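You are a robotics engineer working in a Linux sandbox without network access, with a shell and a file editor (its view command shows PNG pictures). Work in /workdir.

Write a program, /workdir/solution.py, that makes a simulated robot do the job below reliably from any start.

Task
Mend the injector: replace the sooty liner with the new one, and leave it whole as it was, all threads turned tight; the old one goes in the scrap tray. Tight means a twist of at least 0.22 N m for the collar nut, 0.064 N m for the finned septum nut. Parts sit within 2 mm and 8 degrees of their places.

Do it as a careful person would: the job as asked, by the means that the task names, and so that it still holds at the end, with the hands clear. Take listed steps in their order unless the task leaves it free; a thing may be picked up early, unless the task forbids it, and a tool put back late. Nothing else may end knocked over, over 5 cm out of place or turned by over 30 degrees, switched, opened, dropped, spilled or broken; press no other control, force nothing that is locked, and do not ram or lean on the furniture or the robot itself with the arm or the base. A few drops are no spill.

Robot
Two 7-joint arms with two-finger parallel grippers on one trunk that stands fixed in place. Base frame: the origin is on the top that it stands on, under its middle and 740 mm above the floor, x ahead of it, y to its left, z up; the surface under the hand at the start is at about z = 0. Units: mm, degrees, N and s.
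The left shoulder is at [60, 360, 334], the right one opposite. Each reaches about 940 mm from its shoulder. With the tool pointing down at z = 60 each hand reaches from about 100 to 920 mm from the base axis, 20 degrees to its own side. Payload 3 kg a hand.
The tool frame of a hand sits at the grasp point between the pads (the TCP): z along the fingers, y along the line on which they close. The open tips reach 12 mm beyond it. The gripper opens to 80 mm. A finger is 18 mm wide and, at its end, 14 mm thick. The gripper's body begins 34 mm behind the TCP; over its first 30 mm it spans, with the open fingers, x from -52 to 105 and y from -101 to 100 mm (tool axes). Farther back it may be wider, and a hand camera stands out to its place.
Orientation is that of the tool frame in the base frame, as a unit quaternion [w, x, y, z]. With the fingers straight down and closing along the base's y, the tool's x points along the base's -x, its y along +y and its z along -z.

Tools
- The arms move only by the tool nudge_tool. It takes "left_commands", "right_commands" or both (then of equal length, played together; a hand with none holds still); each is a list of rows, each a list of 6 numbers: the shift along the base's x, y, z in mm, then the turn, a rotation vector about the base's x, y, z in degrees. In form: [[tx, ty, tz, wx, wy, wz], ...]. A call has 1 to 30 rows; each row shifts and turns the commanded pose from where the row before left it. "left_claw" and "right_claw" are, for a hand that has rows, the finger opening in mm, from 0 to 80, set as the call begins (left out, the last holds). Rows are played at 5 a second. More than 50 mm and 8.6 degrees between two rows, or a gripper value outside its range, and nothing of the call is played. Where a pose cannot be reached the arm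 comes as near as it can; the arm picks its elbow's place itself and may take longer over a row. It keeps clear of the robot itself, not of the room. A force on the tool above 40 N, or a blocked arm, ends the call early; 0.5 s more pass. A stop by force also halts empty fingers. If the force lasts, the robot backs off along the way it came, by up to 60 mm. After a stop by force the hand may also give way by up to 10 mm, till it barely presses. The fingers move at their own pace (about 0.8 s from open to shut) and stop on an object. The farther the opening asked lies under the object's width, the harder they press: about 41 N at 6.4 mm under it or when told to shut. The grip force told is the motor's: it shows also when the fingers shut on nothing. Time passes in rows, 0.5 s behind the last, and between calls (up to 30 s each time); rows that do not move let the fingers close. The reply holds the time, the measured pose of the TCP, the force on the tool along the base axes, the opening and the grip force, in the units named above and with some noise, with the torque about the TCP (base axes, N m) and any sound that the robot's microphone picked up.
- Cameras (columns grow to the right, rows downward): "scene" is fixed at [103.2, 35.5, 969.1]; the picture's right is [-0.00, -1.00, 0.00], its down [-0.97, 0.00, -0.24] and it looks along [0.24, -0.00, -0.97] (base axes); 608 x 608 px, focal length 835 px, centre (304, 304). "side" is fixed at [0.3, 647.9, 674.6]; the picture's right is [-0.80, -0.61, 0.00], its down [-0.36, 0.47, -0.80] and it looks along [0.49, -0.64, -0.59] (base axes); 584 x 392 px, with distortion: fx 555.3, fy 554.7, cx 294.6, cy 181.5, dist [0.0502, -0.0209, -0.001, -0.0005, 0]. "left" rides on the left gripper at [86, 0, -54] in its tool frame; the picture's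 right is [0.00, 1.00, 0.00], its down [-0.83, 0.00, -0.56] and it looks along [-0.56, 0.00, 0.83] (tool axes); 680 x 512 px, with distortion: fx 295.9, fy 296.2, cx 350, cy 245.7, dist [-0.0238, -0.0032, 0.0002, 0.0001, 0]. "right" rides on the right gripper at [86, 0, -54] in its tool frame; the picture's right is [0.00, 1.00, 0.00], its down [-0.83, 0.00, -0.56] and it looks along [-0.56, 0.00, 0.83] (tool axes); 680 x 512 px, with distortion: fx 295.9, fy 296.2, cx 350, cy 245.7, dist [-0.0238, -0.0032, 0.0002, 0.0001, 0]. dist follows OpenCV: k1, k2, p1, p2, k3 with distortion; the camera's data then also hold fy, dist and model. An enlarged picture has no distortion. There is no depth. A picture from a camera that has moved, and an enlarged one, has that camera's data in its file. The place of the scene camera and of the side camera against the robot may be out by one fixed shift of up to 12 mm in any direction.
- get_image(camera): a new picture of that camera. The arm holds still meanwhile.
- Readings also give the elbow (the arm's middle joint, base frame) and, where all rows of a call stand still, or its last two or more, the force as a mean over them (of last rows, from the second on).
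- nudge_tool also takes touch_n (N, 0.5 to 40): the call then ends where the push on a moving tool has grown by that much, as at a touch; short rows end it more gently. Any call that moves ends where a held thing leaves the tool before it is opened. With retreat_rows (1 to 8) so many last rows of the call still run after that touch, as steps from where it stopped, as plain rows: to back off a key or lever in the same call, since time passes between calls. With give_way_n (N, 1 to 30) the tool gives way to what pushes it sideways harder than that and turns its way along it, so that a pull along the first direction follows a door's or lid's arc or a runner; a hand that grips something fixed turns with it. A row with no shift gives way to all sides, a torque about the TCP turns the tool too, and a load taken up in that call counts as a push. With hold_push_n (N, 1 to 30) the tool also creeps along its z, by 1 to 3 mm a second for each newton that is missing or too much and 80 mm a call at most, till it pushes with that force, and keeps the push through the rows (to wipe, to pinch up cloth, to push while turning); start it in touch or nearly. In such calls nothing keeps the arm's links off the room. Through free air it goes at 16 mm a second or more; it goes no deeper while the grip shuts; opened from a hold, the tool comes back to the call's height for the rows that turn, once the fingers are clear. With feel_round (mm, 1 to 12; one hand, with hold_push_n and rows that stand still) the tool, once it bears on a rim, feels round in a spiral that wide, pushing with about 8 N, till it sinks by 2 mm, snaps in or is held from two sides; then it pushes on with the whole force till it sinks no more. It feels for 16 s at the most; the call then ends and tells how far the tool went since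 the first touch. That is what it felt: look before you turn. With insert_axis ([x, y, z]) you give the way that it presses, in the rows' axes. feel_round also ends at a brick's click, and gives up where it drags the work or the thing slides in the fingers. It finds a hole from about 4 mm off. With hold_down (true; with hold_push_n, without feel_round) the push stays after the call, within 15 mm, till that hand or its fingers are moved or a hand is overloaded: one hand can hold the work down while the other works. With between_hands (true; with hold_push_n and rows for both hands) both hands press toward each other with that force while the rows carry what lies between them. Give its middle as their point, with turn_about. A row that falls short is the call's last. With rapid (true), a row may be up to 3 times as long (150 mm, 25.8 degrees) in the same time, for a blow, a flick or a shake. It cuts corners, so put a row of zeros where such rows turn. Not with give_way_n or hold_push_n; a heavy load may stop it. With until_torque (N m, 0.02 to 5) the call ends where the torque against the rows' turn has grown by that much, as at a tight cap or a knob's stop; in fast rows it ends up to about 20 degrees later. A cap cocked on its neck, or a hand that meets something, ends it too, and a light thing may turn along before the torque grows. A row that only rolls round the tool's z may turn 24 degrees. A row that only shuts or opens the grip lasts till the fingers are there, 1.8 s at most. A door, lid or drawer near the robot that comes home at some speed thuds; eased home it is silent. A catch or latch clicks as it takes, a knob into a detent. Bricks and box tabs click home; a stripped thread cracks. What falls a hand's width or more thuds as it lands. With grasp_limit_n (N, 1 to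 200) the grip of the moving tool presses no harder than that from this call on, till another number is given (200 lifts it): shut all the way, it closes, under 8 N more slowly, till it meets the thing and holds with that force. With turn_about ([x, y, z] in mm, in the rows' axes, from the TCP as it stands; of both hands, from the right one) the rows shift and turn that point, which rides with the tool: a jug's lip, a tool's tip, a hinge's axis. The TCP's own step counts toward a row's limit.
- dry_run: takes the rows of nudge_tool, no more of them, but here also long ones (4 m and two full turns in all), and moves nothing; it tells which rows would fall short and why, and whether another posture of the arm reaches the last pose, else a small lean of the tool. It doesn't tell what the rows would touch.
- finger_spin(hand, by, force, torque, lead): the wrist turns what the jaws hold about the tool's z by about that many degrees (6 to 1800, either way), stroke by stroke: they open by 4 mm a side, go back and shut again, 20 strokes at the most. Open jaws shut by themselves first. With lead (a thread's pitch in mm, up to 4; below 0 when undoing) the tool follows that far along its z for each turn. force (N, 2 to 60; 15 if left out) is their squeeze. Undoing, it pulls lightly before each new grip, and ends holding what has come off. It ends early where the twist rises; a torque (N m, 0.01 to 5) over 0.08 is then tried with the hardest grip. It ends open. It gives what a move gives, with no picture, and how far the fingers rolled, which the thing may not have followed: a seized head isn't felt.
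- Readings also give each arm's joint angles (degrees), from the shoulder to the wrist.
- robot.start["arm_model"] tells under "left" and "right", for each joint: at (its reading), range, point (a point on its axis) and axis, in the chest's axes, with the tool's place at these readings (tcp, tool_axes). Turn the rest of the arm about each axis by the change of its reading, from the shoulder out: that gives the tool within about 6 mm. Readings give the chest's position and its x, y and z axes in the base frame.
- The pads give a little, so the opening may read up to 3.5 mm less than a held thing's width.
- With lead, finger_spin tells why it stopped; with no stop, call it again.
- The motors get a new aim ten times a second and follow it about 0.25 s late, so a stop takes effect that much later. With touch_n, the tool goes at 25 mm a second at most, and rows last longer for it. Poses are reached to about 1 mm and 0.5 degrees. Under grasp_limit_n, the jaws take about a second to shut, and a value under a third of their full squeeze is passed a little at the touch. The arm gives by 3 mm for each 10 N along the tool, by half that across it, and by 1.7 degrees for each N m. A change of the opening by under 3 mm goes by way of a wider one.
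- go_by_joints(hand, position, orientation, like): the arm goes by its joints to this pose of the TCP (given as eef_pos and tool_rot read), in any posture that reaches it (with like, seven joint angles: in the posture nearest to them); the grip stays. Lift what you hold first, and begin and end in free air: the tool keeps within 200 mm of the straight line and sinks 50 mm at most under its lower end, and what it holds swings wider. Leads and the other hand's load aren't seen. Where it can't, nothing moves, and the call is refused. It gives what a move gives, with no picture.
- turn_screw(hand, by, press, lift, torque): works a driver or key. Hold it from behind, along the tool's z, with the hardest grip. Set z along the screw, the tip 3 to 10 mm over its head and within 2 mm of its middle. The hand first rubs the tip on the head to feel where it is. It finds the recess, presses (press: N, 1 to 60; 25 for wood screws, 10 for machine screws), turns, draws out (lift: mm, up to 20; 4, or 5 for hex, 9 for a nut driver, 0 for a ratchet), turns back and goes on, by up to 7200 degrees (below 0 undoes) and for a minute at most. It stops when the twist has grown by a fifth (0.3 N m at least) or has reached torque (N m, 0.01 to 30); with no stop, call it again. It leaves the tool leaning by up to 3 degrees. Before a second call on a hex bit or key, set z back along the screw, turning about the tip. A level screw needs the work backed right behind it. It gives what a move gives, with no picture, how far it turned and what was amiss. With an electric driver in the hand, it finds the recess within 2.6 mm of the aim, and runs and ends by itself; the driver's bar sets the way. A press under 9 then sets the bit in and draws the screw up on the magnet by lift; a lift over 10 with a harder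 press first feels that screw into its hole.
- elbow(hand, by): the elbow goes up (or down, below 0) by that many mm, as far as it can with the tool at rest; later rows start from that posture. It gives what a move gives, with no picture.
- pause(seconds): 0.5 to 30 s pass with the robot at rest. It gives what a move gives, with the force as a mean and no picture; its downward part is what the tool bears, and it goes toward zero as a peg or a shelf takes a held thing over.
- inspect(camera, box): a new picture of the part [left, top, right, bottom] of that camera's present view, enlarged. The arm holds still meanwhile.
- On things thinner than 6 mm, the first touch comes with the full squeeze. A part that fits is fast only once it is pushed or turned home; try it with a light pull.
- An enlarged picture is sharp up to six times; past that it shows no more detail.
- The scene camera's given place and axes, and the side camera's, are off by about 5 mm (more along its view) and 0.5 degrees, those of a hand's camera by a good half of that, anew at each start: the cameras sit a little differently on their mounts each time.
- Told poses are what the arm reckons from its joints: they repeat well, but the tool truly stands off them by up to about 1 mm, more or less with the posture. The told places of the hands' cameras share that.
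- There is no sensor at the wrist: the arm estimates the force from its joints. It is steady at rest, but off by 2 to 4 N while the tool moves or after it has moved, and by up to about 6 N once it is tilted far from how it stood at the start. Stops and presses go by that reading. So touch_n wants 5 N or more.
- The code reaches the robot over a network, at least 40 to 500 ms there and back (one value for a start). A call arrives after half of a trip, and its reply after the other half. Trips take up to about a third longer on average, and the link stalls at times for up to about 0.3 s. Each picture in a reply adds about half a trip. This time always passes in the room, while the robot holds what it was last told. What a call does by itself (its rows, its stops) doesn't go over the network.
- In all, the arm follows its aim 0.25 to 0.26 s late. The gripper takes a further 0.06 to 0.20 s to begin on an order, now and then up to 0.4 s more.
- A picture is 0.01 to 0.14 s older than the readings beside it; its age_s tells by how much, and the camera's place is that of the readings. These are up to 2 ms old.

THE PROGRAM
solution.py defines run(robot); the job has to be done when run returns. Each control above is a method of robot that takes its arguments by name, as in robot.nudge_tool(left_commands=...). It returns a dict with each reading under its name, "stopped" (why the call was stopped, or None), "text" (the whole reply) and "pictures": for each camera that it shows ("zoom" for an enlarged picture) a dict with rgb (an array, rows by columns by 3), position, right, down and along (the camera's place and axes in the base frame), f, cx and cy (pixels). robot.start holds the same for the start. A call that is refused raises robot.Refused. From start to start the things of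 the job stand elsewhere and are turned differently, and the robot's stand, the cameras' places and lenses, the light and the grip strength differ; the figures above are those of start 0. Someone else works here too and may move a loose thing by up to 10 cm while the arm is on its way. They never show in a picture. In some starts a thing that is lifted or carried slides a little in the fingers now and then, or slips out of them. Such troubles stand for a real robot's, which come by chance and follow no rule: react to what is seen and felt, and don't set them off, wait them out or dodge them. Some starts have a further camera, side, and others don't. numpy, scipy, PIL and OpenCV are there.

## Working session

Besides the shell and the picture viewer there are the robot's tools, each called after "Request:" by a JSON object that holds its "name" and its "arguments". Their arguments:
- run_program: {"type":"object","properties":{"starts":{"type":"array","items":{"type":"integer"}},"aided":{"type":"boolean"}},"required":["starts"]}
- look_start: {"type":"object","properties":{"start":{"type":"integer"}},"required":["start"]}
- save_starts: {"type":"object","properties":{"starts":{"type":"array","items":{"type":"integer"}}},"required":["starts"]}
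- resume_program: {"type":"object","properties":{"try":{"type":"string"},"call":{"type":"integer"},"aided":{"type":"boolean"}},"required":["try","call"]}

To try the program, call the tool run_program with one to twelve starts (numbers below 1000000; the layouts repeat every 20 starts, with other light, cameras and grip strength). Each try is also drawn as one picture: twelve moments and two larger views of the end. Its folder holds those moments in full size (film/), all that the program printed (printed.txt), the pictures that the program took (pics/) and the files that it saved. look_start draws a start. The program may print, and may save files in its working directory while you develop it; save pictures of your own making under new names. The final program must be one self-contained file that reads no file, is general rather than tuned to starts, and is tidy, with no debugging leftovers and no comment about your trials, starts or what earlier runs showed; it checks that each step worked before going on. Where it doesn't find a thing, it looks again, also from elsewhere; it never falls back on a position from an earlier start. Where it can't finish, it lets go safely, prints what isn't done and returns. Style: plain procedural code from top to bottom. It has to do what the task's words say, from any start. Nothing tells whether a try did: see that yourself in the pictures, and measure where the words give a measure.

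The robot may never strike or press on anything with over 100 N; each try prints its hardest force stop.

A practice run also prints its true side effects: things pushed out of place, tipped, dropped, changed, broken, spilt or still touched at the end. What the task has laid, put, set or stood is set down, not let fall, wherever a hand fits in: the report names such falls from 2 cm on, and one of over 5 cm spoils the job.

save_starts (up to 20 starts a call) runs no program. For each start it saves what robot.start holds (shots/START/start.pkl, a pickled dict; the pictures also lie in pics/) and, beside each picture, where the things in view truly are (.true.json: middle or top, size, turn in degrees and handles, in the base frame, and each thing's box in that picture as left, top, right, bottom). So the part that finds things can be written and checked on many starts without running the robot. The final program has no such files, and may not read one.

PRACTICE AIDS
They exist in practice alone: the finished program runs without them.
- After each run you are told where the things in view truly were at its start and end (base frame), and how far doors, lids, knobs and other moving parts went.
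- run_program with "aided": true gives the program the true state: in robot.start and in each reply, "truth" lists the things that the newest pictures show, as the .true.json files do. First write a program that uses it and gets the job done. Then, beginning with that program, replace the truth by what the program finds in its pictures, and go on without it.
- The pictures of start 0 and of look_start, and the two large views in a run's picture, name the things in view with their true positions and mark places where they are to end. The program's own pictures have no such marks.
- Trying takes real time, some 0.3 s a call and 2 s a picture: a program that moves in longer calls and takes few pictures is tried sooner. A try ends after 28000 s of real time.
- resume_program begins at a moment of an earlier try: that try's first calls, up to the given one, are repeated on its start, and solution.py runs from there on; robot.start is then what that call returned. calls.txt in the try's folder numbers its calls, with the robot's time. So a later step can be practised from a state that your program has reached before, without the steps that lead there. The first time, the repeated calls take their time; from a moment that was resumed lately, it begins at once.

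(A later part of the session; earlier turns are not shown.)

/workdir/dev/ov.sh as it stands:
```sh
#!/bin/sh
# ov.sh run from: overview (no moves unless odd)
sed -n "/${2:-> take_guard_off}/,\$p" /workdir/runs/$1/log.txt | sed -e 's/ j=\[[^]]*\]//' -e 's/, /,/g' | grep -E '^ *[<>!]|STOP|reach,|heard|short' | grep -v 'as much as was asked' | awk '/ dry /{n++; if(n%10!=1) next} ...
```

Request:
{"name": "run_program", "arguments": {"starts": [536,533,529,537,521,526,522,531,528,534,530,539]}}

```text
start 536: the program ran to its end; ended at 147 s after 91 calls; force stops 0; side effects: none; picture: runs/030_start536/film.png
truly, at the start (base frame, mm): injector base middle [181.0, 70.0, 42.0], turned -95.0 degrees; liner middle [148.0, 222.0, 47.0], turned -103.0 degrees; collar nut middle [181.0, 70.0, 83.0], turned -95.0 degrees; finned septum nut middle [181.0, 70.0, 123.0], turned -95.0 degrees; heat guard middle [181.0, 70.0, 77.0], turned -95.0 degrees; scrap tray top [127.0, -110.0, 4.0], turned -88.0 degrees; green wipes box middle [430.0, 435.0, 40.0], turned -82.0 degrees; injector leaflet middle [405.0, 26.0, 133.0], turned -94.0 degrees; purple glove carton middle [430.0, -335.0, 35.0], turned -96.0 degrees
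truly, at the end (base frame, mm): injector base middle [180.0, 70.0, 42.0], turned -95.0 degrees; liner middle [148.0, 222.0, 47.0], turned -103.0 degrees; collar nut middle [180.0, 70.0, 83.0], turned -95.0 degrees; finned septum nut middle [180.0, 70.0, 123.0], turned -95.0 degrees; heat guard middle [180.0, 70.0, 77.0], turned 75.0 degrees; scrap tray top [127.0, -110.0, 4.0], turned -88.0 degrees; injector leaflet middle [405.0, 26.0, 133.0], turned -94.0 degrees; new liner stand middle [140.0, 224.0, 21.0], turned -103.0 degrees; scrap tray middle [127.0, -110.0, 11.0], turned -88.0 degrees; green wipes box middle [430.0, 435.0, 40.0], turned -82.0 degrees
u=1.38 [240.0, 210.0]
The injector is mended.

start 533: the program ran to its end; ended at 733 s after 901 calls; force stops 0; side effects: none; picture: runs/030_start533/film.png
truly, at the start (base frame, mm): injector base middle [206.0, -20.0, 42.0], turned -105.0 degrees; liner middle [248.0, 140.0, 47.0], turned -90.0 degrees; collar nut middle [206.0, -20.0, 83.0], turned -105.0 degrees; finned septum nut middle [206.0, -20.0, 123.0], turned -105.0 degrees; heat guard middle [206.0, -20.0, 77.0], turned -105.0 degrees; scrap tray top [249.0, -274.0, 4.0], turned -104.0 degrees; injector leaflet middle [493.0, -63.0, 133.0], turned -88.0 degrees; purple glove carton middle [530.0, -435.0, 35.0], turned -96.0 degrees
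truly, at the end (base frame, mm): injector base middle [206.0, -20.0, 42.0], turned -105.0 degrees; liner middle [248.0, 140.0, 47.0], turned -90.0 degrees; finned septum nut middle [206.0, -20.0, 123.0], turned -105.0 degrees; heat guard middle [397.0, 328.0, 25.0], turned -20.0 degrees; scrap tray top [249.0, -274.0, 4.0], turned -104.0 degrees; green wipes box middle [532.0, 337.0, 40.0], turned -82.0 degrees; new liner stand middle [240.0, 140.0, 21.0], turned -90.0 degrees; centrifuge stop key middle [401.0, 754.0, 166.0], slid to -0.0 (shut 0.0, open 2.0); centrifuge start key middle [401.0, 794.0, 166.0], slid to -0.0 (shut 0.0, open 2.0); injector leaflet middle [493.0, -63.0, 133.0], turned -88.0 degrees
truly, parts that move: optics bench fourth top drawer slides from 0 (shut) to 270 (open) mm: 0 at the start, 0 to 0 on the way, 0 at the end; centrifuge stop key slides from 0 (shut) to 2 (open) mm: -0 at the start, -0 to -0 on the way, -0 at the end; centrifuge start key slides from 0 (shut) to 2 (open) mm: -0 at the start, -0 to -0 on the way, -0 at the end
u=0.63 [271.0, -71.0]
flipped
Stopped: the guard won't stand up. Not done: off, on.

start 529: the program ran to its end; ended at 942 s after 2551 calls; force stops 0; side effects: none; picture: runs/030_start529/film.png
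truly, at the start (base frame, mm): injector base middle [320.0, 96.0, 42.0], turned -111.0 degrees; liner middle [335.0, 274.0, 47.0], turned -93.0 degrees; collar nut middle [320.0, 96.0, 83.0], turned -111.0 degrees; finned septum nut middle [320.0, 96.0, 123.0], turned -111.0 degrees; heat guard middle [320.0, 96.0, 77.0], turned -111.0 degrees; scrap tray top [342.0, -89.0, 4.0], turned -88.0 degrees; injector leaflet middle [591.0, 158.0, 133.0], turned -93.0 degrees; green wipes box middle [630.0, 485.0, 40.0], turned -82.0 degrees; purple glove carton middle [630.0, -285.0, 35.0], turned -96.0 degrees; new liner stand middle [327.0, 275.0, 21.0], turned -93.0 degrees
truly, at the end (base frame, mm): injector base middle [320.0, 96.0, 42.0], turned -111.0 degrees; liner middle [335.0, 274.0, 47.0], turned -93.0 degrees; collar nut middle [320.0, 96.0, 83.0], turned -111.0 degrees; finned septum nut middle [320.0, 96.0, 123.0], turned -111.0 degrees; heat guard middle [387.0, 197.0, 26.0], turned 159.0 degrees; scrap tray top [342.0, -89.0, 4.0], turned -88.0 degrees; purple glove carton middle [630.0, -285.0, 35.0], turned -96.0 degrees; scrap tray middle [342.0, -89.0, 11.0], turned -88.0 degrees; green wipes box middle [630.0, 485.0, 40.0], turned -82.0 degrees
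u=0.46 [370.0, 144.0]
flipped
Stopped: the guard doesn't come off. Not done: off, on.

start 537: the program ran to its end; ended at 219 s after 174 calls; force stops 0; side effects: none; picture: runs/030_start537/film.png
truly, at the start (base frame, mm): injector base middle [330.0, 76.0, 42.0], turned -133.0 degrees; liner middle [299.0, 273.0, 47.0], turned -79.0 degrees; collar nut middle [330.0, 76.0, 83.0], turned -133.0 degrees; finned septum nut middle [330.0, 76.0, 123.0], turned -133.0 degrees; heat guard middle [330.0, 76.0, 77.0], turned -133.0 degrees; scrap tray top [297.0, -117.0, 4.0], turned -100.0 degrees; injector leaflet middle [563.0, 153.0, 133.0], turned -93.0 degrees; green wipes box middle [580.0, 485.0, 40.0], turned -82.0 degrees; purple glove carton middle [580.0, -285.0, 35.0], turned -96.0 degrees; new liner stand middle [291.0, 271.0, 21.0], turned -79.0 degrees
truly, at the end (base frame, mm): injector base middle [330.0, 76.0, 42.0], turned -133.0 degrees; liner middle [299.0, 273.0, 47.0], turned -79.0 degrees; injector head middle [330.0, 76.0, 102.0], turned -133.0 degrees; collar nut middle [330.0, 76.0, 83.0], turned -133.0 degrees; finned septum nut middle [330.0, 76.0, 123.0], turned -133.0 degrees; heat guard middle [270.0, 104.0, 42.0], turned -97.0 degrees; scrap tray top [297.0, -117.0, 4.0], turned -100.0 degrees; new liner stand middle [291.0, 271.0, 21.0], turned -79.0 degrees; scrap tray middle [297.0, -117.0, 11.0], turned -100.0 degrees; injector leaflet middle [563.0, 153.0, 133.0], turned -93.0 degrees; green wipes box middle [580.0, 485.0, 40.0], turned -82.0 degrees
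u=0.48 [272.0, 97.0]
Stopped: the guard doesn't come off. Not done: off, on.

start 521: the program ran to its end; ended at 117 s after 91 calls; force stops 0; side effects: none; picture: runs/030_start521/film.png
truly, at the start (base frame, mm): injector base middle [240.0, 44.0, 42.0], turned -70.0 degrees; liner middle [332.0, 220.0, 47.0], turned -88.0 degrees; collar nut middle [240.0, 44.0, 83.0], turned -70.0 degrees; finned septum nut middle [240.0, 44.0, 123.0], turned -70.0 degrees; heat guard middle [240.0, 44.0, 77.0], turned -70.0 degrees; scrap tray top [322.0, -175.0, 4.0], turned -122.0 degrees; injector leaflet middle [593.0, 50.0, 133.0], turned -101.0 degrees; green wipes box middle [630.0, 435.0, 40.0], turned -82.0 degrees; purple glove carton middle [630.0, -335.0, 35.0], turned -96.0 degrees; scrap tray middle [322.0, -175.0, 11.0], turned -122.0 degrees; new liner stand middle [324.0, 220.0, 21.0], turned -88.0 degrees
truly, at the end (base frame, mm): injector base middle [240.0, 44.0, 42.0], turned -70.0 degrees; liner middle [332.0, 220.0, 47.0], turned -88.0 degrees; collar nut middle [240.0, 44.0, 83.0], turned -70.0 degrees; finned septum nut middle [240.0, 44.0, 123.0], turned -70.0 degrees; heat guard middle [240.0, 44.0, 77.0], turned -64.0 degrees; scrap tray top [322.0, -175.0, 4.0], turned -122.0 degrees; new liner stand middle [324.0, 220.0, 21.0], turned -88.0 degrees; scrap tray middle [322.0, -175.0, 11.0], turned -122.0 degrees; injector leaflet middle [593.0, 50.0, 133.0], turned -101.0 degrees; green wipes box middle [630.0, 435.0, 40.0], turned -82.0 degrees
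u=1.37 [370.0, 30.0]
The injector is mended.

start 526: the program ran to its end; ended at 379 s after 379 calls; force stops 0; side effects: none; picture: runs/030_start526/film.png
truly, at the start (base frame, mm): injector base middle [248.0, 70.0, 42.0], turned -128.0 degrees; liner middle [198.0, 240.0, 47.0], turned -90.0 degrees; finned septum nut middle [248.0, 70.0, 123.0], turned -128.0 degrees; heat guard middle [248.0, 70.0, 77.0], turned -128.0 degrees; scrap tray top [203.0, -150.0, 4.0], turned -86.0 degrees; green wipes box middle [480.0, 435.0, 40.0], turned -82.0 degrees; injector leaflet middle [464.0, 57.0, 133.0], turned -87.0 degrees; purple glove carton middle [480.0, -335.0, 35.0], turned -96.0 degrees
truly, at the end (base frame, mm): injector base middle [248.0, 70.0, 42.0], turned -128.0 degrees; liner middle [198.0, 240.0, 47.0], turned -90.0 degrees; injector head middle [248.0, 70.0, 102.0], turned -128.0 degrees; collar nut middle [248.0, 70.0, 83.0], turned -128.0 degrees; finned septum nut middle [248.0, 70.0, 123.0], turned -128.0 degrees; heat guard middle [199.0, -40.0, 25.0], turned 30.0 degrees; scrap tray top [202.0, -151.0, 4.0], turned -85.0 degrees; scrap tray middle [202.0, -151.0, 11.0], turned -85.0 degrees; injector leaflet middle [464.0, 57.0, 133.0], turned -87.0 degrees; green wipes box middle [480.0, 435.0, 40.0], turned -82.0 degrees; new liner stand middle [190.0, 240.0, 21.0], turned -90.0 degrees; purple glove carton middle [480.0, -335.0, 35.0], turned -96.0 degrees; centrifuge stop key middle [352.0, 854.0, 166.0], slid to -0.0 (shut 0.0, open 2.0)
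truly, parts that move: centrifuge stop key slides from 0 (shut) to 2 (open) mm: -0 at the start, -0 to -0 on the way, -0 at the end
u=1.28 [310.0, -60.0]
flipped
Stopped: the guard won't stand up. Not done: off, on.

start 522: the program ran to its end; ended at 185 s after 114 calls; force stops 0; side effects: none; picture: runs/030_start522/film.png
truly, at the start (base frame, mm): injector base middle [276.0, 74.0, 42.0], turned -116.0 degrees; liner middle [294.0, 261.0, 47.0], turned -77.0 degrees; collar nut middle [276.0, 74.0, 83.0], turned -116.0 degrees; finned septum nut middle [276.0, 74.0, 123.0], turned -116.0 degrees; heat guard middle [276.0, 74.0, 77.0], turned -116.0 degrees; scrap tray top [266.0, -115.0, 4.0], turned -101.0 degrees; green wipes box middle [580.0, 485.0, 40.0], turned -82.0 degrees; purple glove carton middle [580.0, -285.0, 35.0], turned -96.0 degrees; injector leaflet middle [571.0, 119.0, 133.0], turned -88.0 degrees; new liner stand middle [286.0, 259.0, 21.0], turned -77.0 degrees
truly, at the end (base frame, mm): injector base middle [276.0, 74.0, 42.0], turned -116.0 degrees; liner middle [294.0, 261.0, 47.0], turned -77.0 degrees; collar nut middle [276.0, 74.0, 83.0], turned -116.0 degrees; finned septum nut middle [276.0, 74.0, 123.0], turned -116.0 degrees; heat guard middle [276.0, 74.0, 77.0], turned -118.0 degrees; scrap tray top [266.0, -115.0, 4.0], turned -101.0 degrees; new liner stand middle [286.0, 259.0, 21.0], turned -77.0 degrees; scrap tray middle [266.0, -115.0, 11.0], turned -101.0 degrees; injector leaflet middle [571.0, 119.0, 133.0], turned -88.0 degrees; green wipes box middle [580.0, 485.0, 40.0], turned -82.0 degrees
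u=1.14 [420.0, 70.0]
The injector is mended.

start 531: the program ran to its end; ended at 410 s after 329 calls; force stops 0; side effects: none; picture: runs/030_start531/film.png
truly, at the start (base frame, mm): injector base middle [198.0, -42.0, 42.0], turned -123.0 degrees; liner middle [234.0, 130.0, 47.0], turned -91.0 degrees; collar nut middle [198.0, -42.0, 83.0], turned -123.0 degrees; finned septum nut middle [198.0, -42.0, 123.0], turned -123.0 degrees; heat guard middle [198.0, -42.0, 77.0], turned -123.0 degrees; scrap tray top [234.0, -248.0, 4.0], turned -79.0 degrees; injector leaflet middle [502.0, -107.0, 133.0], turned -84.0 degrees; purple glove carton middle [530.0, -435.0, 35.0], turned -96.0 degrees; new liner stand middle [226.0, 130.0, 21.0], turned -91.0 degrees; green wipes box middle [530.0, 335.0, 40.0], turned -82.0 degrees; scrap tray middle [234.0, -248.0, 11.0], turned -79.0 degrees
truly, at the end (base frame, mm): injector base middle [198.0, -42.0, 42.0], turned -123.0 degrees; liner middle [234.0, 130.0, 47.0], turned -91.0 degrees; collar nut middle [198.0, -42.0, 83.0], turned -123.0 degrees; finned septum nut middle [198.0, -42.0, 123.0], turned -123.0 degrees; heat guard middle [198.0, -42.0, 77.0], turned 25.0 degrees; scrap tray top [234.0, -248.0, 4.0], turned -79.0 degrees; new liner stand middle [226.0, 130.0, 21.0], turned -91.0 degrees; scrap tray middle [234.0, -248.0, 11.0], turned -79.0 degrees; injector leaflet middle [502.0, -107.0, 133.0], turned -84.0 degrees; green wipes box middle [530.0, 335.0, 40.0], turned -82.0 degrees
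u=0.46 [263.0, -65.0]
flipped
The injector is mended.

start 528: the program ran to its end; ended at 330 s after 213 calls; force stops 0; side effects: none; picture: runs/030_start528/film.png
truly, at the start (base frame, mm): injector base middle [284.0, 65.0, 42.0], turned -150.0 degrees; liner middle [353.0, 262.0, 47.0], turned -63.0 degrees; collar nut middle [284.0, 65.0, 83.0], turned -150.0 degrees; finned septum nut middle [284.0, 65.0, 123.0], turned -150.0 degrees; heat guard middle [284.0, 65.0, 77.0], turned -150.0 degrees; scrap tray top [345.0, -124.0, 4.0], turned -109.0 degrees; injector leaflet middle [621.0, 173.0, 133.0], turned -90.0 degrees; purple glove carton middle [630.0, -285.0, 35.0], turned -96.0 degrees; new liner stand middle [346.0, 259.0, 21.0], turned -63.0 degrees; green wipes box middle [630.0, 485.0, 40.0], turned -82.0 degrees
truly, at the end (base frame, mm): injector base middle [284.0, 65.0, 42.0], turned -150.0 degrees; liner middle [353.0, 262.0, 47.0], turned -63.0 degrees; collar nut middle [284.0, 65.0, 83.0], turned -150.0 degrees; finned septum nut middle [284.0, 65.0, 123.0], turned -150.0 degrees; heat guard middle [284.0, 65.0, 77.0], turned -23.0 degrees; scrap tray top [345.0, -124.0, 4.0], turned -109.0 degrees; scrap tray middle [345.0, -124.0, 11.0], turned -109.0 degrees; new liner stand middle [346.0, 259.0, 21.0], turned -63.0 degrees; injector leaflet middle [621.0, 173.0, 133.0], turned -90.0 degrees; green wipes box middle [630.0, 485.0, 40.0], turned -82.0 degrees
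u=1.03 [420.0, 100.0]
flipped
The injector is mended.

start 534: the program ran to its end; ended at 177 s after 130 calls; force stops 0; side effects: none; picture: runs/030_start534/film.png
truly, at the start (base frame, mm): injector base middle [244.0, 79.0, 42.0], turned -144.0 degrees; liner middle [298.0, 240.0, 47.0], turned -90.0 degrees; collar nut middle [244.0, 79.0, 83.0], turned -144.0 degrees; finned septum nut middle [244.0, 79.0, 123.0], turned -144.0 degrees; heat guard middle [244.0, 79.0, 77.0], turned -144.0 degrees; scrap tray top [304.0, -191.0, 4.0], turned -82.0 degrees; injector leaflet middle [542.0, 1.0, 133.0], turned -86.0 degrees; purple glove carton middle [580.0, -335.0, 35.0], turned -96.0 degrees; green wipes box middle [580.0, 435.0, 40.0], turned -82.0 degrees; scrap tray middle [304.0, -191.0, 11.0], turned -82.0 degrees
truly, at the end (base frame, mm): injector base middle [244.0, 79.0, 42.0], turned -144.0 degrees; liner middle [298.0, 240.0, 47.0], turned -90.0 degrees; collar nut middle [244.0, 79.0, 83.0], turned -144.0 degrees; finned septum nut middle [244.0, 79.0, 123.0], turned -144.0 degrees; heat guard middle [244.0, 79.0, 77.0], turned 15.0 degrees; scrap tray top [304.0, -191.0, 4.0], turned -82.0 degrees; new liner stand middle [290.0, 240.0, 21.0], turned -90.0 degrees; injector leaflet middle [542.0, 1.0, 133.0], turned -86.0 degrees; scrap tray middle [304.0, -191.0, 11.0], turned -82.0 degrees; green wipes box middle [580.0, 435.0, 40.0], turned -82.0 degrees
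u=0.70 [297.0, 17.0]
The injector is mended.

start 530: the program ran to its end; ended at 168 s after 132 calls; force stops 0; side effects: none; picture: runs/030_start530/film.png
truly, at the start (base frame, mm): injector base middle [309.0, 67.0, 42.0], turned -60.0 degrees; liner middle [298.0, 240.0, 47.0], turned -90.0 degrees; collar nut middle [309.0, 67.0, 83.0], turned -60.0 degrees; finned septum nut middle [309.0, 67.0, 123.0], turned -60.0 degrees; heat guard middle [309.0, 67.0, 77.0], turned -60.0 degrees; scrap tray top [304.0, -121.0, 4.0], turned -97.0 degrees; injector leaflet middle [565.0, 47.0, 133.0], turned -89.0 degrees; green wipes box middle [580.0, 435.0, 40.0], turned -82.0 degrees; purple glove carton middle [580.0, -335.0, 35.0], turned -96.0 degrees; scrap tray middle [304.0, -121.0, 11.0], turned -97.0 degrees; new liner stand middle [290.0, 240.0, 21.0], turned -90.0 degrees
truly, at the end (base frame, mm): injector base middle [309.0, 67.0, 42.0], turned -60.0 degrees; liner middle [298.0, 240.0, 47.0], turned -90.0 degrees; collar nut middle [309.0, 67.0, 83.0], turned -60.0 degrees; finned septum nut middle [309.0, 67.0, 123.0], turned -60.0 degrees; heat guard middle [309.0, 67.0, 77.0], turned -57.0 degrees; scrap tray top [304.0, -121.0, 4.0], turned -97.0 degrees; injector leaflet middle [565.0, 47.0, 133.0], turned -89.0 degrees; new liner stand middle [290.0, 240.0, 21.0], turned -90.0 degrees; scrap tray middle [304.0, -121.0, 11.0], turned -97.0 degrees; green wipes box middle [580.0, 435.0, 40.0], turned -82.0 degrees
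truly, parts that move: white mailer right inner wall turns from 90 (shut) to 0 (open) degrees: 0 at the start, 0 to 0 on the way, 0 at the end
u=0.95 [205.0, 22.0]
The injector is mended.

start 539: the program ran to its end; ended at 180 s after 130 calls; force stops 0; side effects: none; picture: runs/030_start539/film.png
truly, at the start (base frame, mm): injector base middle [380.0, 42.0, 42.0], turned -94.0 degrees; liner middle [331.0, 214.0, 47.0], turned -89.0 degrees; collar nut middle [380.0, 42.0, 83.0], turned -94.0 degrees; finned septum nut middle [380.0, 42.0, 123.0], turned -94.0 degrees; heat guard middle [380.0, 42.0, 77.0], turned -94.0 degrees; scrap tray top [305.0, -124.0, 4.0], turned -109.0 degrees; purple glove carton middle [630.0, -335.0, 35.0], turned -96.0 degrees; injector leaflet middle [600.0, 63.0, 133.0], turned -84.0 degrees; green wipes box middle [630.0, 435.0, 40.0], turned -82.0 degrees; scrap tray middle [305.0, -124.0, 11.0], turned -109.0 degrees
truly, at the end (base frame, mm): injector base middle [380.0, 42.0, 42.0], turned -94.0 degrees; liner middle [331.0, 214.0, 47.0], turned -89.0 degrees; collar nut middle [380.0, 42.0, 83.0], turned -94.0 degrees; finned septum nut middle [380.0, 42.0, 123.0], turned -94.0 degrees; heat guard middle [380.0, 42.0, 77.0], turned -72.0 degrees; scrap tray top [305.0, -126.0, 4.0], turned -109.0 degrees; injector leaflet middle [600.0, 63.0, 133.0], turned -84.0 degrees; new liner stand middle [323.0, 214.0, 21.0], turned -89.0 degrees; scrap tray middle [305.0, -126.0, 11.0], turned -109.0 degrees; green wipes box middle [630.0, 435.0, 40.0], turned -82.0 degrees
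u=0.42 [326.0, 45.0]
flipped
The injector is mended.
```

```bash
cd /workdir; for s in 533 526 529 537; do echo == $s; N=3000 W=150 dev/ov.sh 030_start$s | grep -E '< examine|> take |> set_down|< take|< set_down|stand_guard_up|upturned.*= \[|opening view guard.*= \[|STOP|^ *!|reach,' | cut -c1-130| head -42; done
```

```text
== 533
   > stand_guard_up [293.6,-86.8]
    < examine_guard = [297.08,-68.21,24.55,344.8]
      > take [321.2,-74.76] 28.55 524.80 50 25
      < take = True
      > set_down [370.0,285.0] 29.00 270.00 50 50
      < set_down = True
    < examine_guard = [368.22,259.96,25.38,268.9]
      > take [367.73,234.96] 29.38 268.90 50 25
      < take = True
      > set_down [370.0,275.0] 29.00 90.00 50 50
      < set_down = True
    < examine_guard = [368.38,248.23,24.68,269.26]
      > take [368.06,223.23] 28.68 269.26 50 25
      < take = True
      > set_down [370.0,275.0] 29.00 90.00 50 50
      < set_down = True
    < examine_guard = [367.76,247.45,25.41,89.25]
      > take [368.06,270.45] 29.41 89.25 50 25
      < take = False
      #234 t=305.4 r [0.0,0.0,0.6,-0.1]{'claw': 80} -> p=[367.1,268.2,214.9] y=89.5 F=[-0.9,0.6,-1.5] Tz=0.13 o=80.1 g=0.0  ['righ
   < stand_guard_up = out of reach
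   #241 t=316.1 r [61.7,-699.5,170.1,-98.1] -> p=[369.8,260.9,252.9] y=87.7 F=[-0.6,-0.1,-0.5] Tz=-0.08 o=80.1 g=0.1  ['right hand
   #243 t=320.3 r [60.3,-691.1,167.3,-96.7] -> p=[369.9,260.4,254.0] y=87.7 F=[-1.2,-0.3,-0.6] Tz=-0.09 o=80.1 g=0.0  ['right hand
   #245 t=324.8 r [60.2,-690.8,167.2,-96.8] -> p=[370.2,259.8,253.1] y=87.3 F=[-1.2,0.0,0.2] Tz=0.09 o=80.1 g=0.0  ['right hand ou
   > stand_guard_up [293.6,-86.8]
   < stand_guard_up = absent
   > stand_guard_up [391.0,341.0]
    #259 t=354.8 r [-1.2,34.7,1.7,3.6]{'claw': 80} -> p=[392.0,307.4,418.4] y=61.0 F=[-0.8,0.1,-0.6] Tz=-0.12 o=80.1 g=0.0  ['righ
    < examine_guard = [395.61,327.37,25.01,69.7]
      > take [395.61,327.37] 29.01 69.70 50 25
      < take = False
    < examine_guard = [395.47,327.32,25.33,69.64]
      > take [395.47,327.32] 29.33 69.64 50 25
      < take = False
    < examine_guard = [395.55,327.41,25.14,69.68]
      > take [395.55,327.41] 29.14 69.68 50 25
      < take = False
    < examine_guard = [395.48,327.46,25.19,69.64]
      > take [395.48,327.46] 29.19 69.64 50 25
      < take = False
    < examine_guard = [395.52,327.57,25.24,69.61]
      > take [395.52,327.57] 29.24 69.61 50 25
== 526
   < find_opening view guard [309.7,-59.9] 88 130 = [323.31,-63.02]
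   > stand_guard_up [309.7,-59.9]
    < examine_guard = [255.84,-46.42,25.59,164.78]
      > take [255.84,-46.42] 47.59 74.78 74 25
      < take = True
      > set_down [200.0,-40.0] 47.00 210.00 74 50
      < set_down = True
    < examine_guard = [199.28,-41.39,25.66,300.36]
      > take [210.91,-61.23] 29.66 480.36 50 25
      < take = False
    < examine_guard = [198.65,-40.92,25.16,300.4]
      > take [210.29,-60.76] 29.16 480.40 50 25
      < take = False
    < examine_guard = [197.5,-40.81,24.96,300.23]
      > take [209.08,-60.68] 28.96 480.23 50 25
      < take = False
    < examine_guard = [197.51,-40.61,24.8,300.16]
      > take [209.06,-60.49] 28.80 480.16 50 25
      < take = False
    < examine_guard = [197.51,-40.27,25.09,120.19]
      > take [197.51,-40.27] 47.09 30.19 74 25
      < take = True
      > set_down [320.0,-140.0] 47.00 60.00 74 50
      < set_down = True
    < examine_guard = [320.84,-140.27,25.0,329.94]
      > take [320.84,-140.27] 47.00 419.94 74 25
      < take = True
      > set_down [200.0,-40.0] 47.00 390.00 74 50
      < set_down = True
    < examine_guard = [199.87,-40.42,24.27,300.66]
      > take [211.6,-60.21] 28.27 480.66 50 25
      < take = False
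   ! stand_guard_up RuntimeError("the guard won't stand up")
  ! recover_guard RuntimeError("the guard won't stand up")
 ! fetch RuntimeError("the guard won't stand up")
! take_guard_off RuntimeError("the guard won't stand up")
== 529
   > stand_guard_up [396.0,167.5]
    < examine_guard = [387.04,198.48,25.07,428.82]
   < stand_guard_up = out of reach
   > stand_guard_up [396.0,167.5]
    < examine_guard = [389.72,197.69,23.52,68.66]
   < stand_guard_up = out of reach
   > stand_guard_up [383.0,204.0]
    < examine_guard = [386.65,198.19,25.41,68.89]
   < stand_guard_up = out of reach
   > stand_guard_up [383.0,204.0]
    < examine_guard = [390.0,197.7,23.38,68.74]
   < stand_guard_up = out of reach
   > stand_guard_up [383.0,204.0]
    < examine_guard = [386.7,198.31,25.14,68.84]
   < stand_guard_up = out of reach
   > stand_guard_up [383.0,204.0]
    < examine_guard = [389.95,197.66,23.35,68.79]
   < stand_guard_up = out of reach
   > stand_guard_up [395.0,217.0]
    < examine_guard = [386.83,198.51,24.77,68.86]
   < stand_guard_up = out of reach
   > stand_guard_up [395.0,217.0]
    < examine_guard = [389.33,197.54,24.49,68.71]
   < stand_guard_up = out of reach
   > stand_guard_up [389.0,201.0]
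    < examine_guard = [386.95,199.28,25.09,68.88]
   < stand_guard_up = out of reach
   > stand_guard_up [389.0,201.0]
    < examine_guard = [389.29,197.86,23.74,68.82]
   < stand_guard_up = out of reach
   > stand_guard_up [429.6,-430.1]
   < stand_guard_up = absent
   > stand_guard_up [383.0,204.0]
    < examine_guard = [386.97,197.67,24.74,68.96]
   < stand_guard_up = out of reach
   > stand_guard_up [383.0,204.0]
    < examine_guard = [389.5,198.13,23.08,68.86]
   < stand_guard_up = out of reach
   > stand_guard_up [383.0,204.0]
    < examine_guard = [386.66,197.89,24.74,68.95]
   < stand_guard_up = out of reach
   > stand_guard_up [383.0,204.0]
== 537
   > stand_guard_up [243.0,107.3]
   < stand_guard_up = absent
   > stand_guard_up [269.0,103.0]
   < stand_guard_up = absent
   > stand_guard_up [269.6,103.5]
   < stand_guard_up = absent
   > stand_guard_up [268.0,104.0]
   < stand_guard_up = absent
   > stand_guard_up [267.5,104.2]
   < stand_guard_up = absent
   > stand_guard_up [267.0,104.0]
   < stand_guard_up = absent
   > stand_guard_up [265.6,104.2]
   < stand_guard_up = absent
   > stand_guard_up [269.0,103.0]
   < stand_guard_up = absent
! take_guard_off RuntimeError("the guard doesn't come off")
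```

```bash
cd /workdir && wc -l src/*.py && cat src/0_head.py src/1_motion.py
```

```text
   74 src/0_head.py
  167 src/1_motion.py
  214 src/2_vision.py
  220 src/3_find.py
  748 src/4_job.py
 1423 total
"""Replace the sooty liner of an injector with the new one and put the injector together again.

Lengths are in mm, angles in degrees, forces in N. A place is x, y in the base frame.
The guard comes off, the collar nut is undone, and the head is lifted off with both nuts on it.
Guard and head wait on the bench while the liners are changed.
"""
import cv2
import numpy as np
from scipy import ndimage
from scipy.optimize import least_squares, minimize
from scipy.spatial.transform import Rotation

# The robot.
SHOULDERS = {"left": np.array([60.0, 360.0]), "right": np.array([60.0, -360.0])}
FEET = [SHOULDERS["left"], SHOULDERS["right"], np.zeros(2)]
RESTS = {"left": np.array([400.0, 490.0]), "right": np.array([430.0, -430.0])}
REST_HEIGHT = 420
STRAIGHT_DOWN = Rotation.from_matrix(np.diag([-1.0, 1.0, -1.0]))
FINGERTIP = 12
SHOULDER_HEIGHT = 334
WRIST = 210
HAND_BODY = np.array([(x, y, z) for x in np.linspace(-52, 105, 9) for y in np.linspace(-101, 101, 11) for z in (-34, -90)]
                     + [(x, y, z) for x in (-55, 0, 55) for y in (-55, 0, 55) for z in range(-130, -281, -30)])
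CARRY_HEIGHT = 215
STILL = [0.0] * 6
TRIES = 4

# Heights on the whole injector.
NUT_TOP = 131
GUARD_TOP = 114
GUARD_FOOT = 40
HEAD_FOOT = 80
NECK_TOP = 84
PLATE_TOP = 14
LINER_TOP = 100
# The nuts: the twists (N m) at which they are tight, the collar's width, and the keys' play to either side.
COLLAR_TWIST = 0.22
SEPTUM_TWIST = 0.064
COLLAR_WIDTH = 33
KEY_PLAY = 8.5
# The liner: its size, the middle of its band below its top, and its top while in the stand.
LINER_LENGTH = 78
LINER_WIDTH = 6.3
BAND_DEPTH = 7
STAND_LINER_TOP = 86.5
STAND_TOP = 42
TRAY_FLOOR = 4
# Parts that wait on the bench: width, height of the top there, grip below the top, grip force.
PARTS = {"guard": (50, GUARD_TOP - GUARD_FOOT, 10, 25), "head": (30, NUT_TOP - HEAD_FOOT, 5, 20)}
# The guard's outline, from its foot to its chamfered top: way along the axis from the middle, radius.
GUARD_PROFILE = [(-37, 25), (35, 25), (37, 23)]
# Grips that stand a lying guard up: the hand's heading counted from the guard's top, its tilt before and after.
RIGHTINGS = [(0, 40, -35), (180, -10, 65), (180, -20, 55), (0, 30, -45)]
# The room asked for the hand at a stray part; the skyline errs on the high side, so less is tried where need be.
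LEAST_ROOMS = (3, -10, -30)

# Tints relative to the mat's: red, blue, tolerance, and for some the greatest lightness.
COLOURS = {"mat": (0.0, -0.02, 0.14), "grey": (0.19, 0.14, 0.11), "black": (0.21, 0.14, 0.12, -0.3),
           "navy": (0.08, 0.31, 0.12), "yellow": (0.42, -0.85, 0.3), "green": (-0.8, -0.3, 0.68),
           "orange": (0.55, -0.5, 0.19)}
# What shows as a rectangle from above: length, width, height, colour, least score.
PLATES = {"injector": (140, 110, 6, "navy", 0.42), "stand": (110, 90, 6, "grey", 0.62),
          "tray": (130, 100, 18, "yellow", 0.5), "guard": (74, 50, 25, "black", 0.58)}
# Dark openings: radius, rings (inner radius, outer radius, weight), least score.
OPENINGS = {"nut": (1.5, [(0, 1.1, -1), (2.5, 13, 1), (17, 21, -0.3)], 0.45),
            "bore": (3.5, [(0, 3, -1), (4.3, 6, 0.6), (8, 11, 0.4)], 0.7),
            "guard": (17.5, [(0, 15, -1), (19, 23, 0.5), (28, 34, 0.5)], 0.7),
            "upturned guard": (21.7, [(14, 20, -1), (23, 25, 0.5), (28, 34, 0.5)], 0.8)}
# The map of the bench.
MAP_MIDDLE = np.array([300.0, 0.0])
MAP_STEP = 5
MAP_PLACES = MAP_MIDDLE + MAP_STEP * np.dstack(np.meshgrid(np.arange(-90, 91), np.arange(-90, 91)))

state = {}


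# ---------------------------------------------------------------- moving

def call(control, **arguments):
    reply = getattr(state["robot"], control)(**arguments)
    if "right_eef_pos" in reply:
        state["reading"] = reply
    return reply


def reading(name):
    return state["reading"][state["hand"] + "_" + name]


def position():
    return np.array(reading("eef_pos"), float)


def attitude():
    return Rotation.from_quat(np.roll(reading("tool_rot"), -1))


def direction(angle):
    return np.array([np.cos(np.radians(angle)), np.sin(np.radians(angle))])


def angle_of(vector):
    return np.degrees(np.arctan2(vector[1], vector[0]))


def wrap(angle, period=360):
    return (angle + period / 2) % period - period / 2


def heading():
    """The way that the hand's camera faces."""
    return angle_of(attitude().apply([-1, 0, 0]))


def bearing(place):
    """The easiest heading at a place: away from the shoulder."""
    return angle_of(place - SHOULDERS[state["hand"]])


def pointing(yaw, tilt=None):
    """Fingers down at a heading. A tilt lifts the camera's side; if none is named, that of the work in hand holds."""
    return Rotation.from_euler("ZY", [yaw, state["tilt"] if tilt is None else tilt], degrees=True) * STRAIGHT_DOWN


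def winding(point, rotation):
    """The heading of a pose, counted on from the bearing there by the way that the wrist can turn."""
    middling = bearing(point[:2]) + 45
    return middling + wrap(angle_of(rotation.apply([-1, 0, 0])) - middling)


def steps_through(poses):
    """The shifts and turns that lead from the present pose through others, each a position and a rotation."""
    steps, point, rotation = [], position(), attitude()
    for next_point, next_rotation in poses:
        turn = winding(next_point, next_rotation) - winding(point, rotation)
        if abs(turn) > 150:
            steps.append(np.array([0, 0, 0, 0, 0, turn - 100 * np.sign(turn)]))
            rotation = Rotation.from_rotvec(steps[-1][3:], degrees=True) * rotation
        steps.append(np.append(next_point - point, (next_rotation * rotation.inv()).as_rotvec(degrees=True)))
        point, rotation = next_point, next_rotation
    return steps


def split(step, pace):
    count = int(max(1, np.ceil(np.linalg.norm(step[:3]) / pace), np.ceil(np.linalg.norm(step[3:]) / 8)))
    return [step / count] * count


def in_reach(poses):
    rows = [step.tolist() for step in steps_through(poses)]
    return "fall short" not in call("dry_run", **{state["hand"] + "_commands": rows})["text"]


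def play(rows, claw=None, may_jam=False, **options):
    """Play rows; returns None, or what ended them: "touch", "slip" or "reach". Raises at an unforeseen overload."""
    hand = state["hand"]
    if claw is not None:
        options[hand + "_claw"] = claw
    for first in range(0, len(rows), 30):
        options[hand + "_commands"] = [[float(value) for value in row] for row in rows[first:first + 30]]
        reply = call("nudge_tool", **options)
        stopped = reply["stopped"] or ""
        if "left the tool" in stopped:
            return "slip"
        if stopped and (may_jam or "touch_n" in options):
            return "touch"
        if stopped:
            raise RuntimeError("the arm was stopped: " + stopped)
        if "out of reach" in reply["text"]:
            return "reach"
    return None


def move(place, height, rotation=None, pace=35, **options):
    """Go straight to a pose; where the arm falls short, try again with the elbow elsewhere."""
    target = (np.append(place, height), attitude() if rotation is None else rotation)
    for elbow_lift in (0, 200, -120):
        if elbow_lift:
            call("elbow", hand=state["hand"], by=elbow_lift)
        outcome = play([row for step in steps_through([target]) for row in split(step, pace)], **options)
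        if outcome != "reach":
            break
    return outcome


def rise(height, pace=25):
    return move(position()[:2], height, pace=pace)


def travel(place, height, yaw, claw=None):
    """Go through free air: up first, down last. False if the held thing slipped out on the way."""
    legs = [(place, height)]
    if position()[2] < height - 10:
        legs.insert(0, (position()[:2], height))
    elif position()[2] > height + 10 and np.linalg.norm(position()[:2] - place) > 40:
        legs.insert(0, (place, position()[2]))
    for index, (leg_place, leg_height) in enumerate(legs):
        rising = index == 0 and leg_height > position()[2] + 10
        if move(leg_place, leg_height, None if rising and len(legs) > 1 else pointing(yaw), claw=claw) == "slip":
            return False
    if np.linalg.norm(position() - np.append(place, height)) > 12:
        raise RuntimeError("the hand can't reach the place it needs")
    return True


def lower(place, heights, yaw, touch=6):
    """Feel down through the heights, steering back onto the place each time; returns what ended it early."""
    for height in heights:
        outcome = move(place, height, pointing(yaw), pace=5, touch_n=touch)
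        if outcome:
            return outcome
    return None


def roll(angle, first_rows=(), **options):
    """Turn the hand about the upright, anticlockwise from above."""
    count = int(np.ceil(abs(angle) / 23)) or 1
    return play(list(first_rows) + [[0, 0, 0, 0, 0, angle / count]] * count, **options)


def grip(force):
    play([STILL], claw=0, grasp_limit_n=force)


def release(opening):
    play([STILL], claw=opening)


def holding(width):
    return width - 3.5 < reading("opening") < width + 2 and reading("gripper_force") > 1.5


def rest(hand):
    """Send a hand up and out of the way."""
    worker, state["hand"] = state["hand"], hand
    rise(REST_HEIGHT if position()[2] > 250 else 250, 45)
    rotation = pointing(bearing(RESTS[hand]), 0)
    if move(RESTS[hand], REST_HEIGHT, rotation, pace=45) == "reach":
        call("go_by_joints", hand=hand, position=np.append(RESTS[hand], REST_HEIGHT).tolist(),
             orientation=np.roll(rotation.as_quat(), 1).tolist(), like=state["robot"].start[hand + "_joint angles"])
    state["hand"] = worker
```

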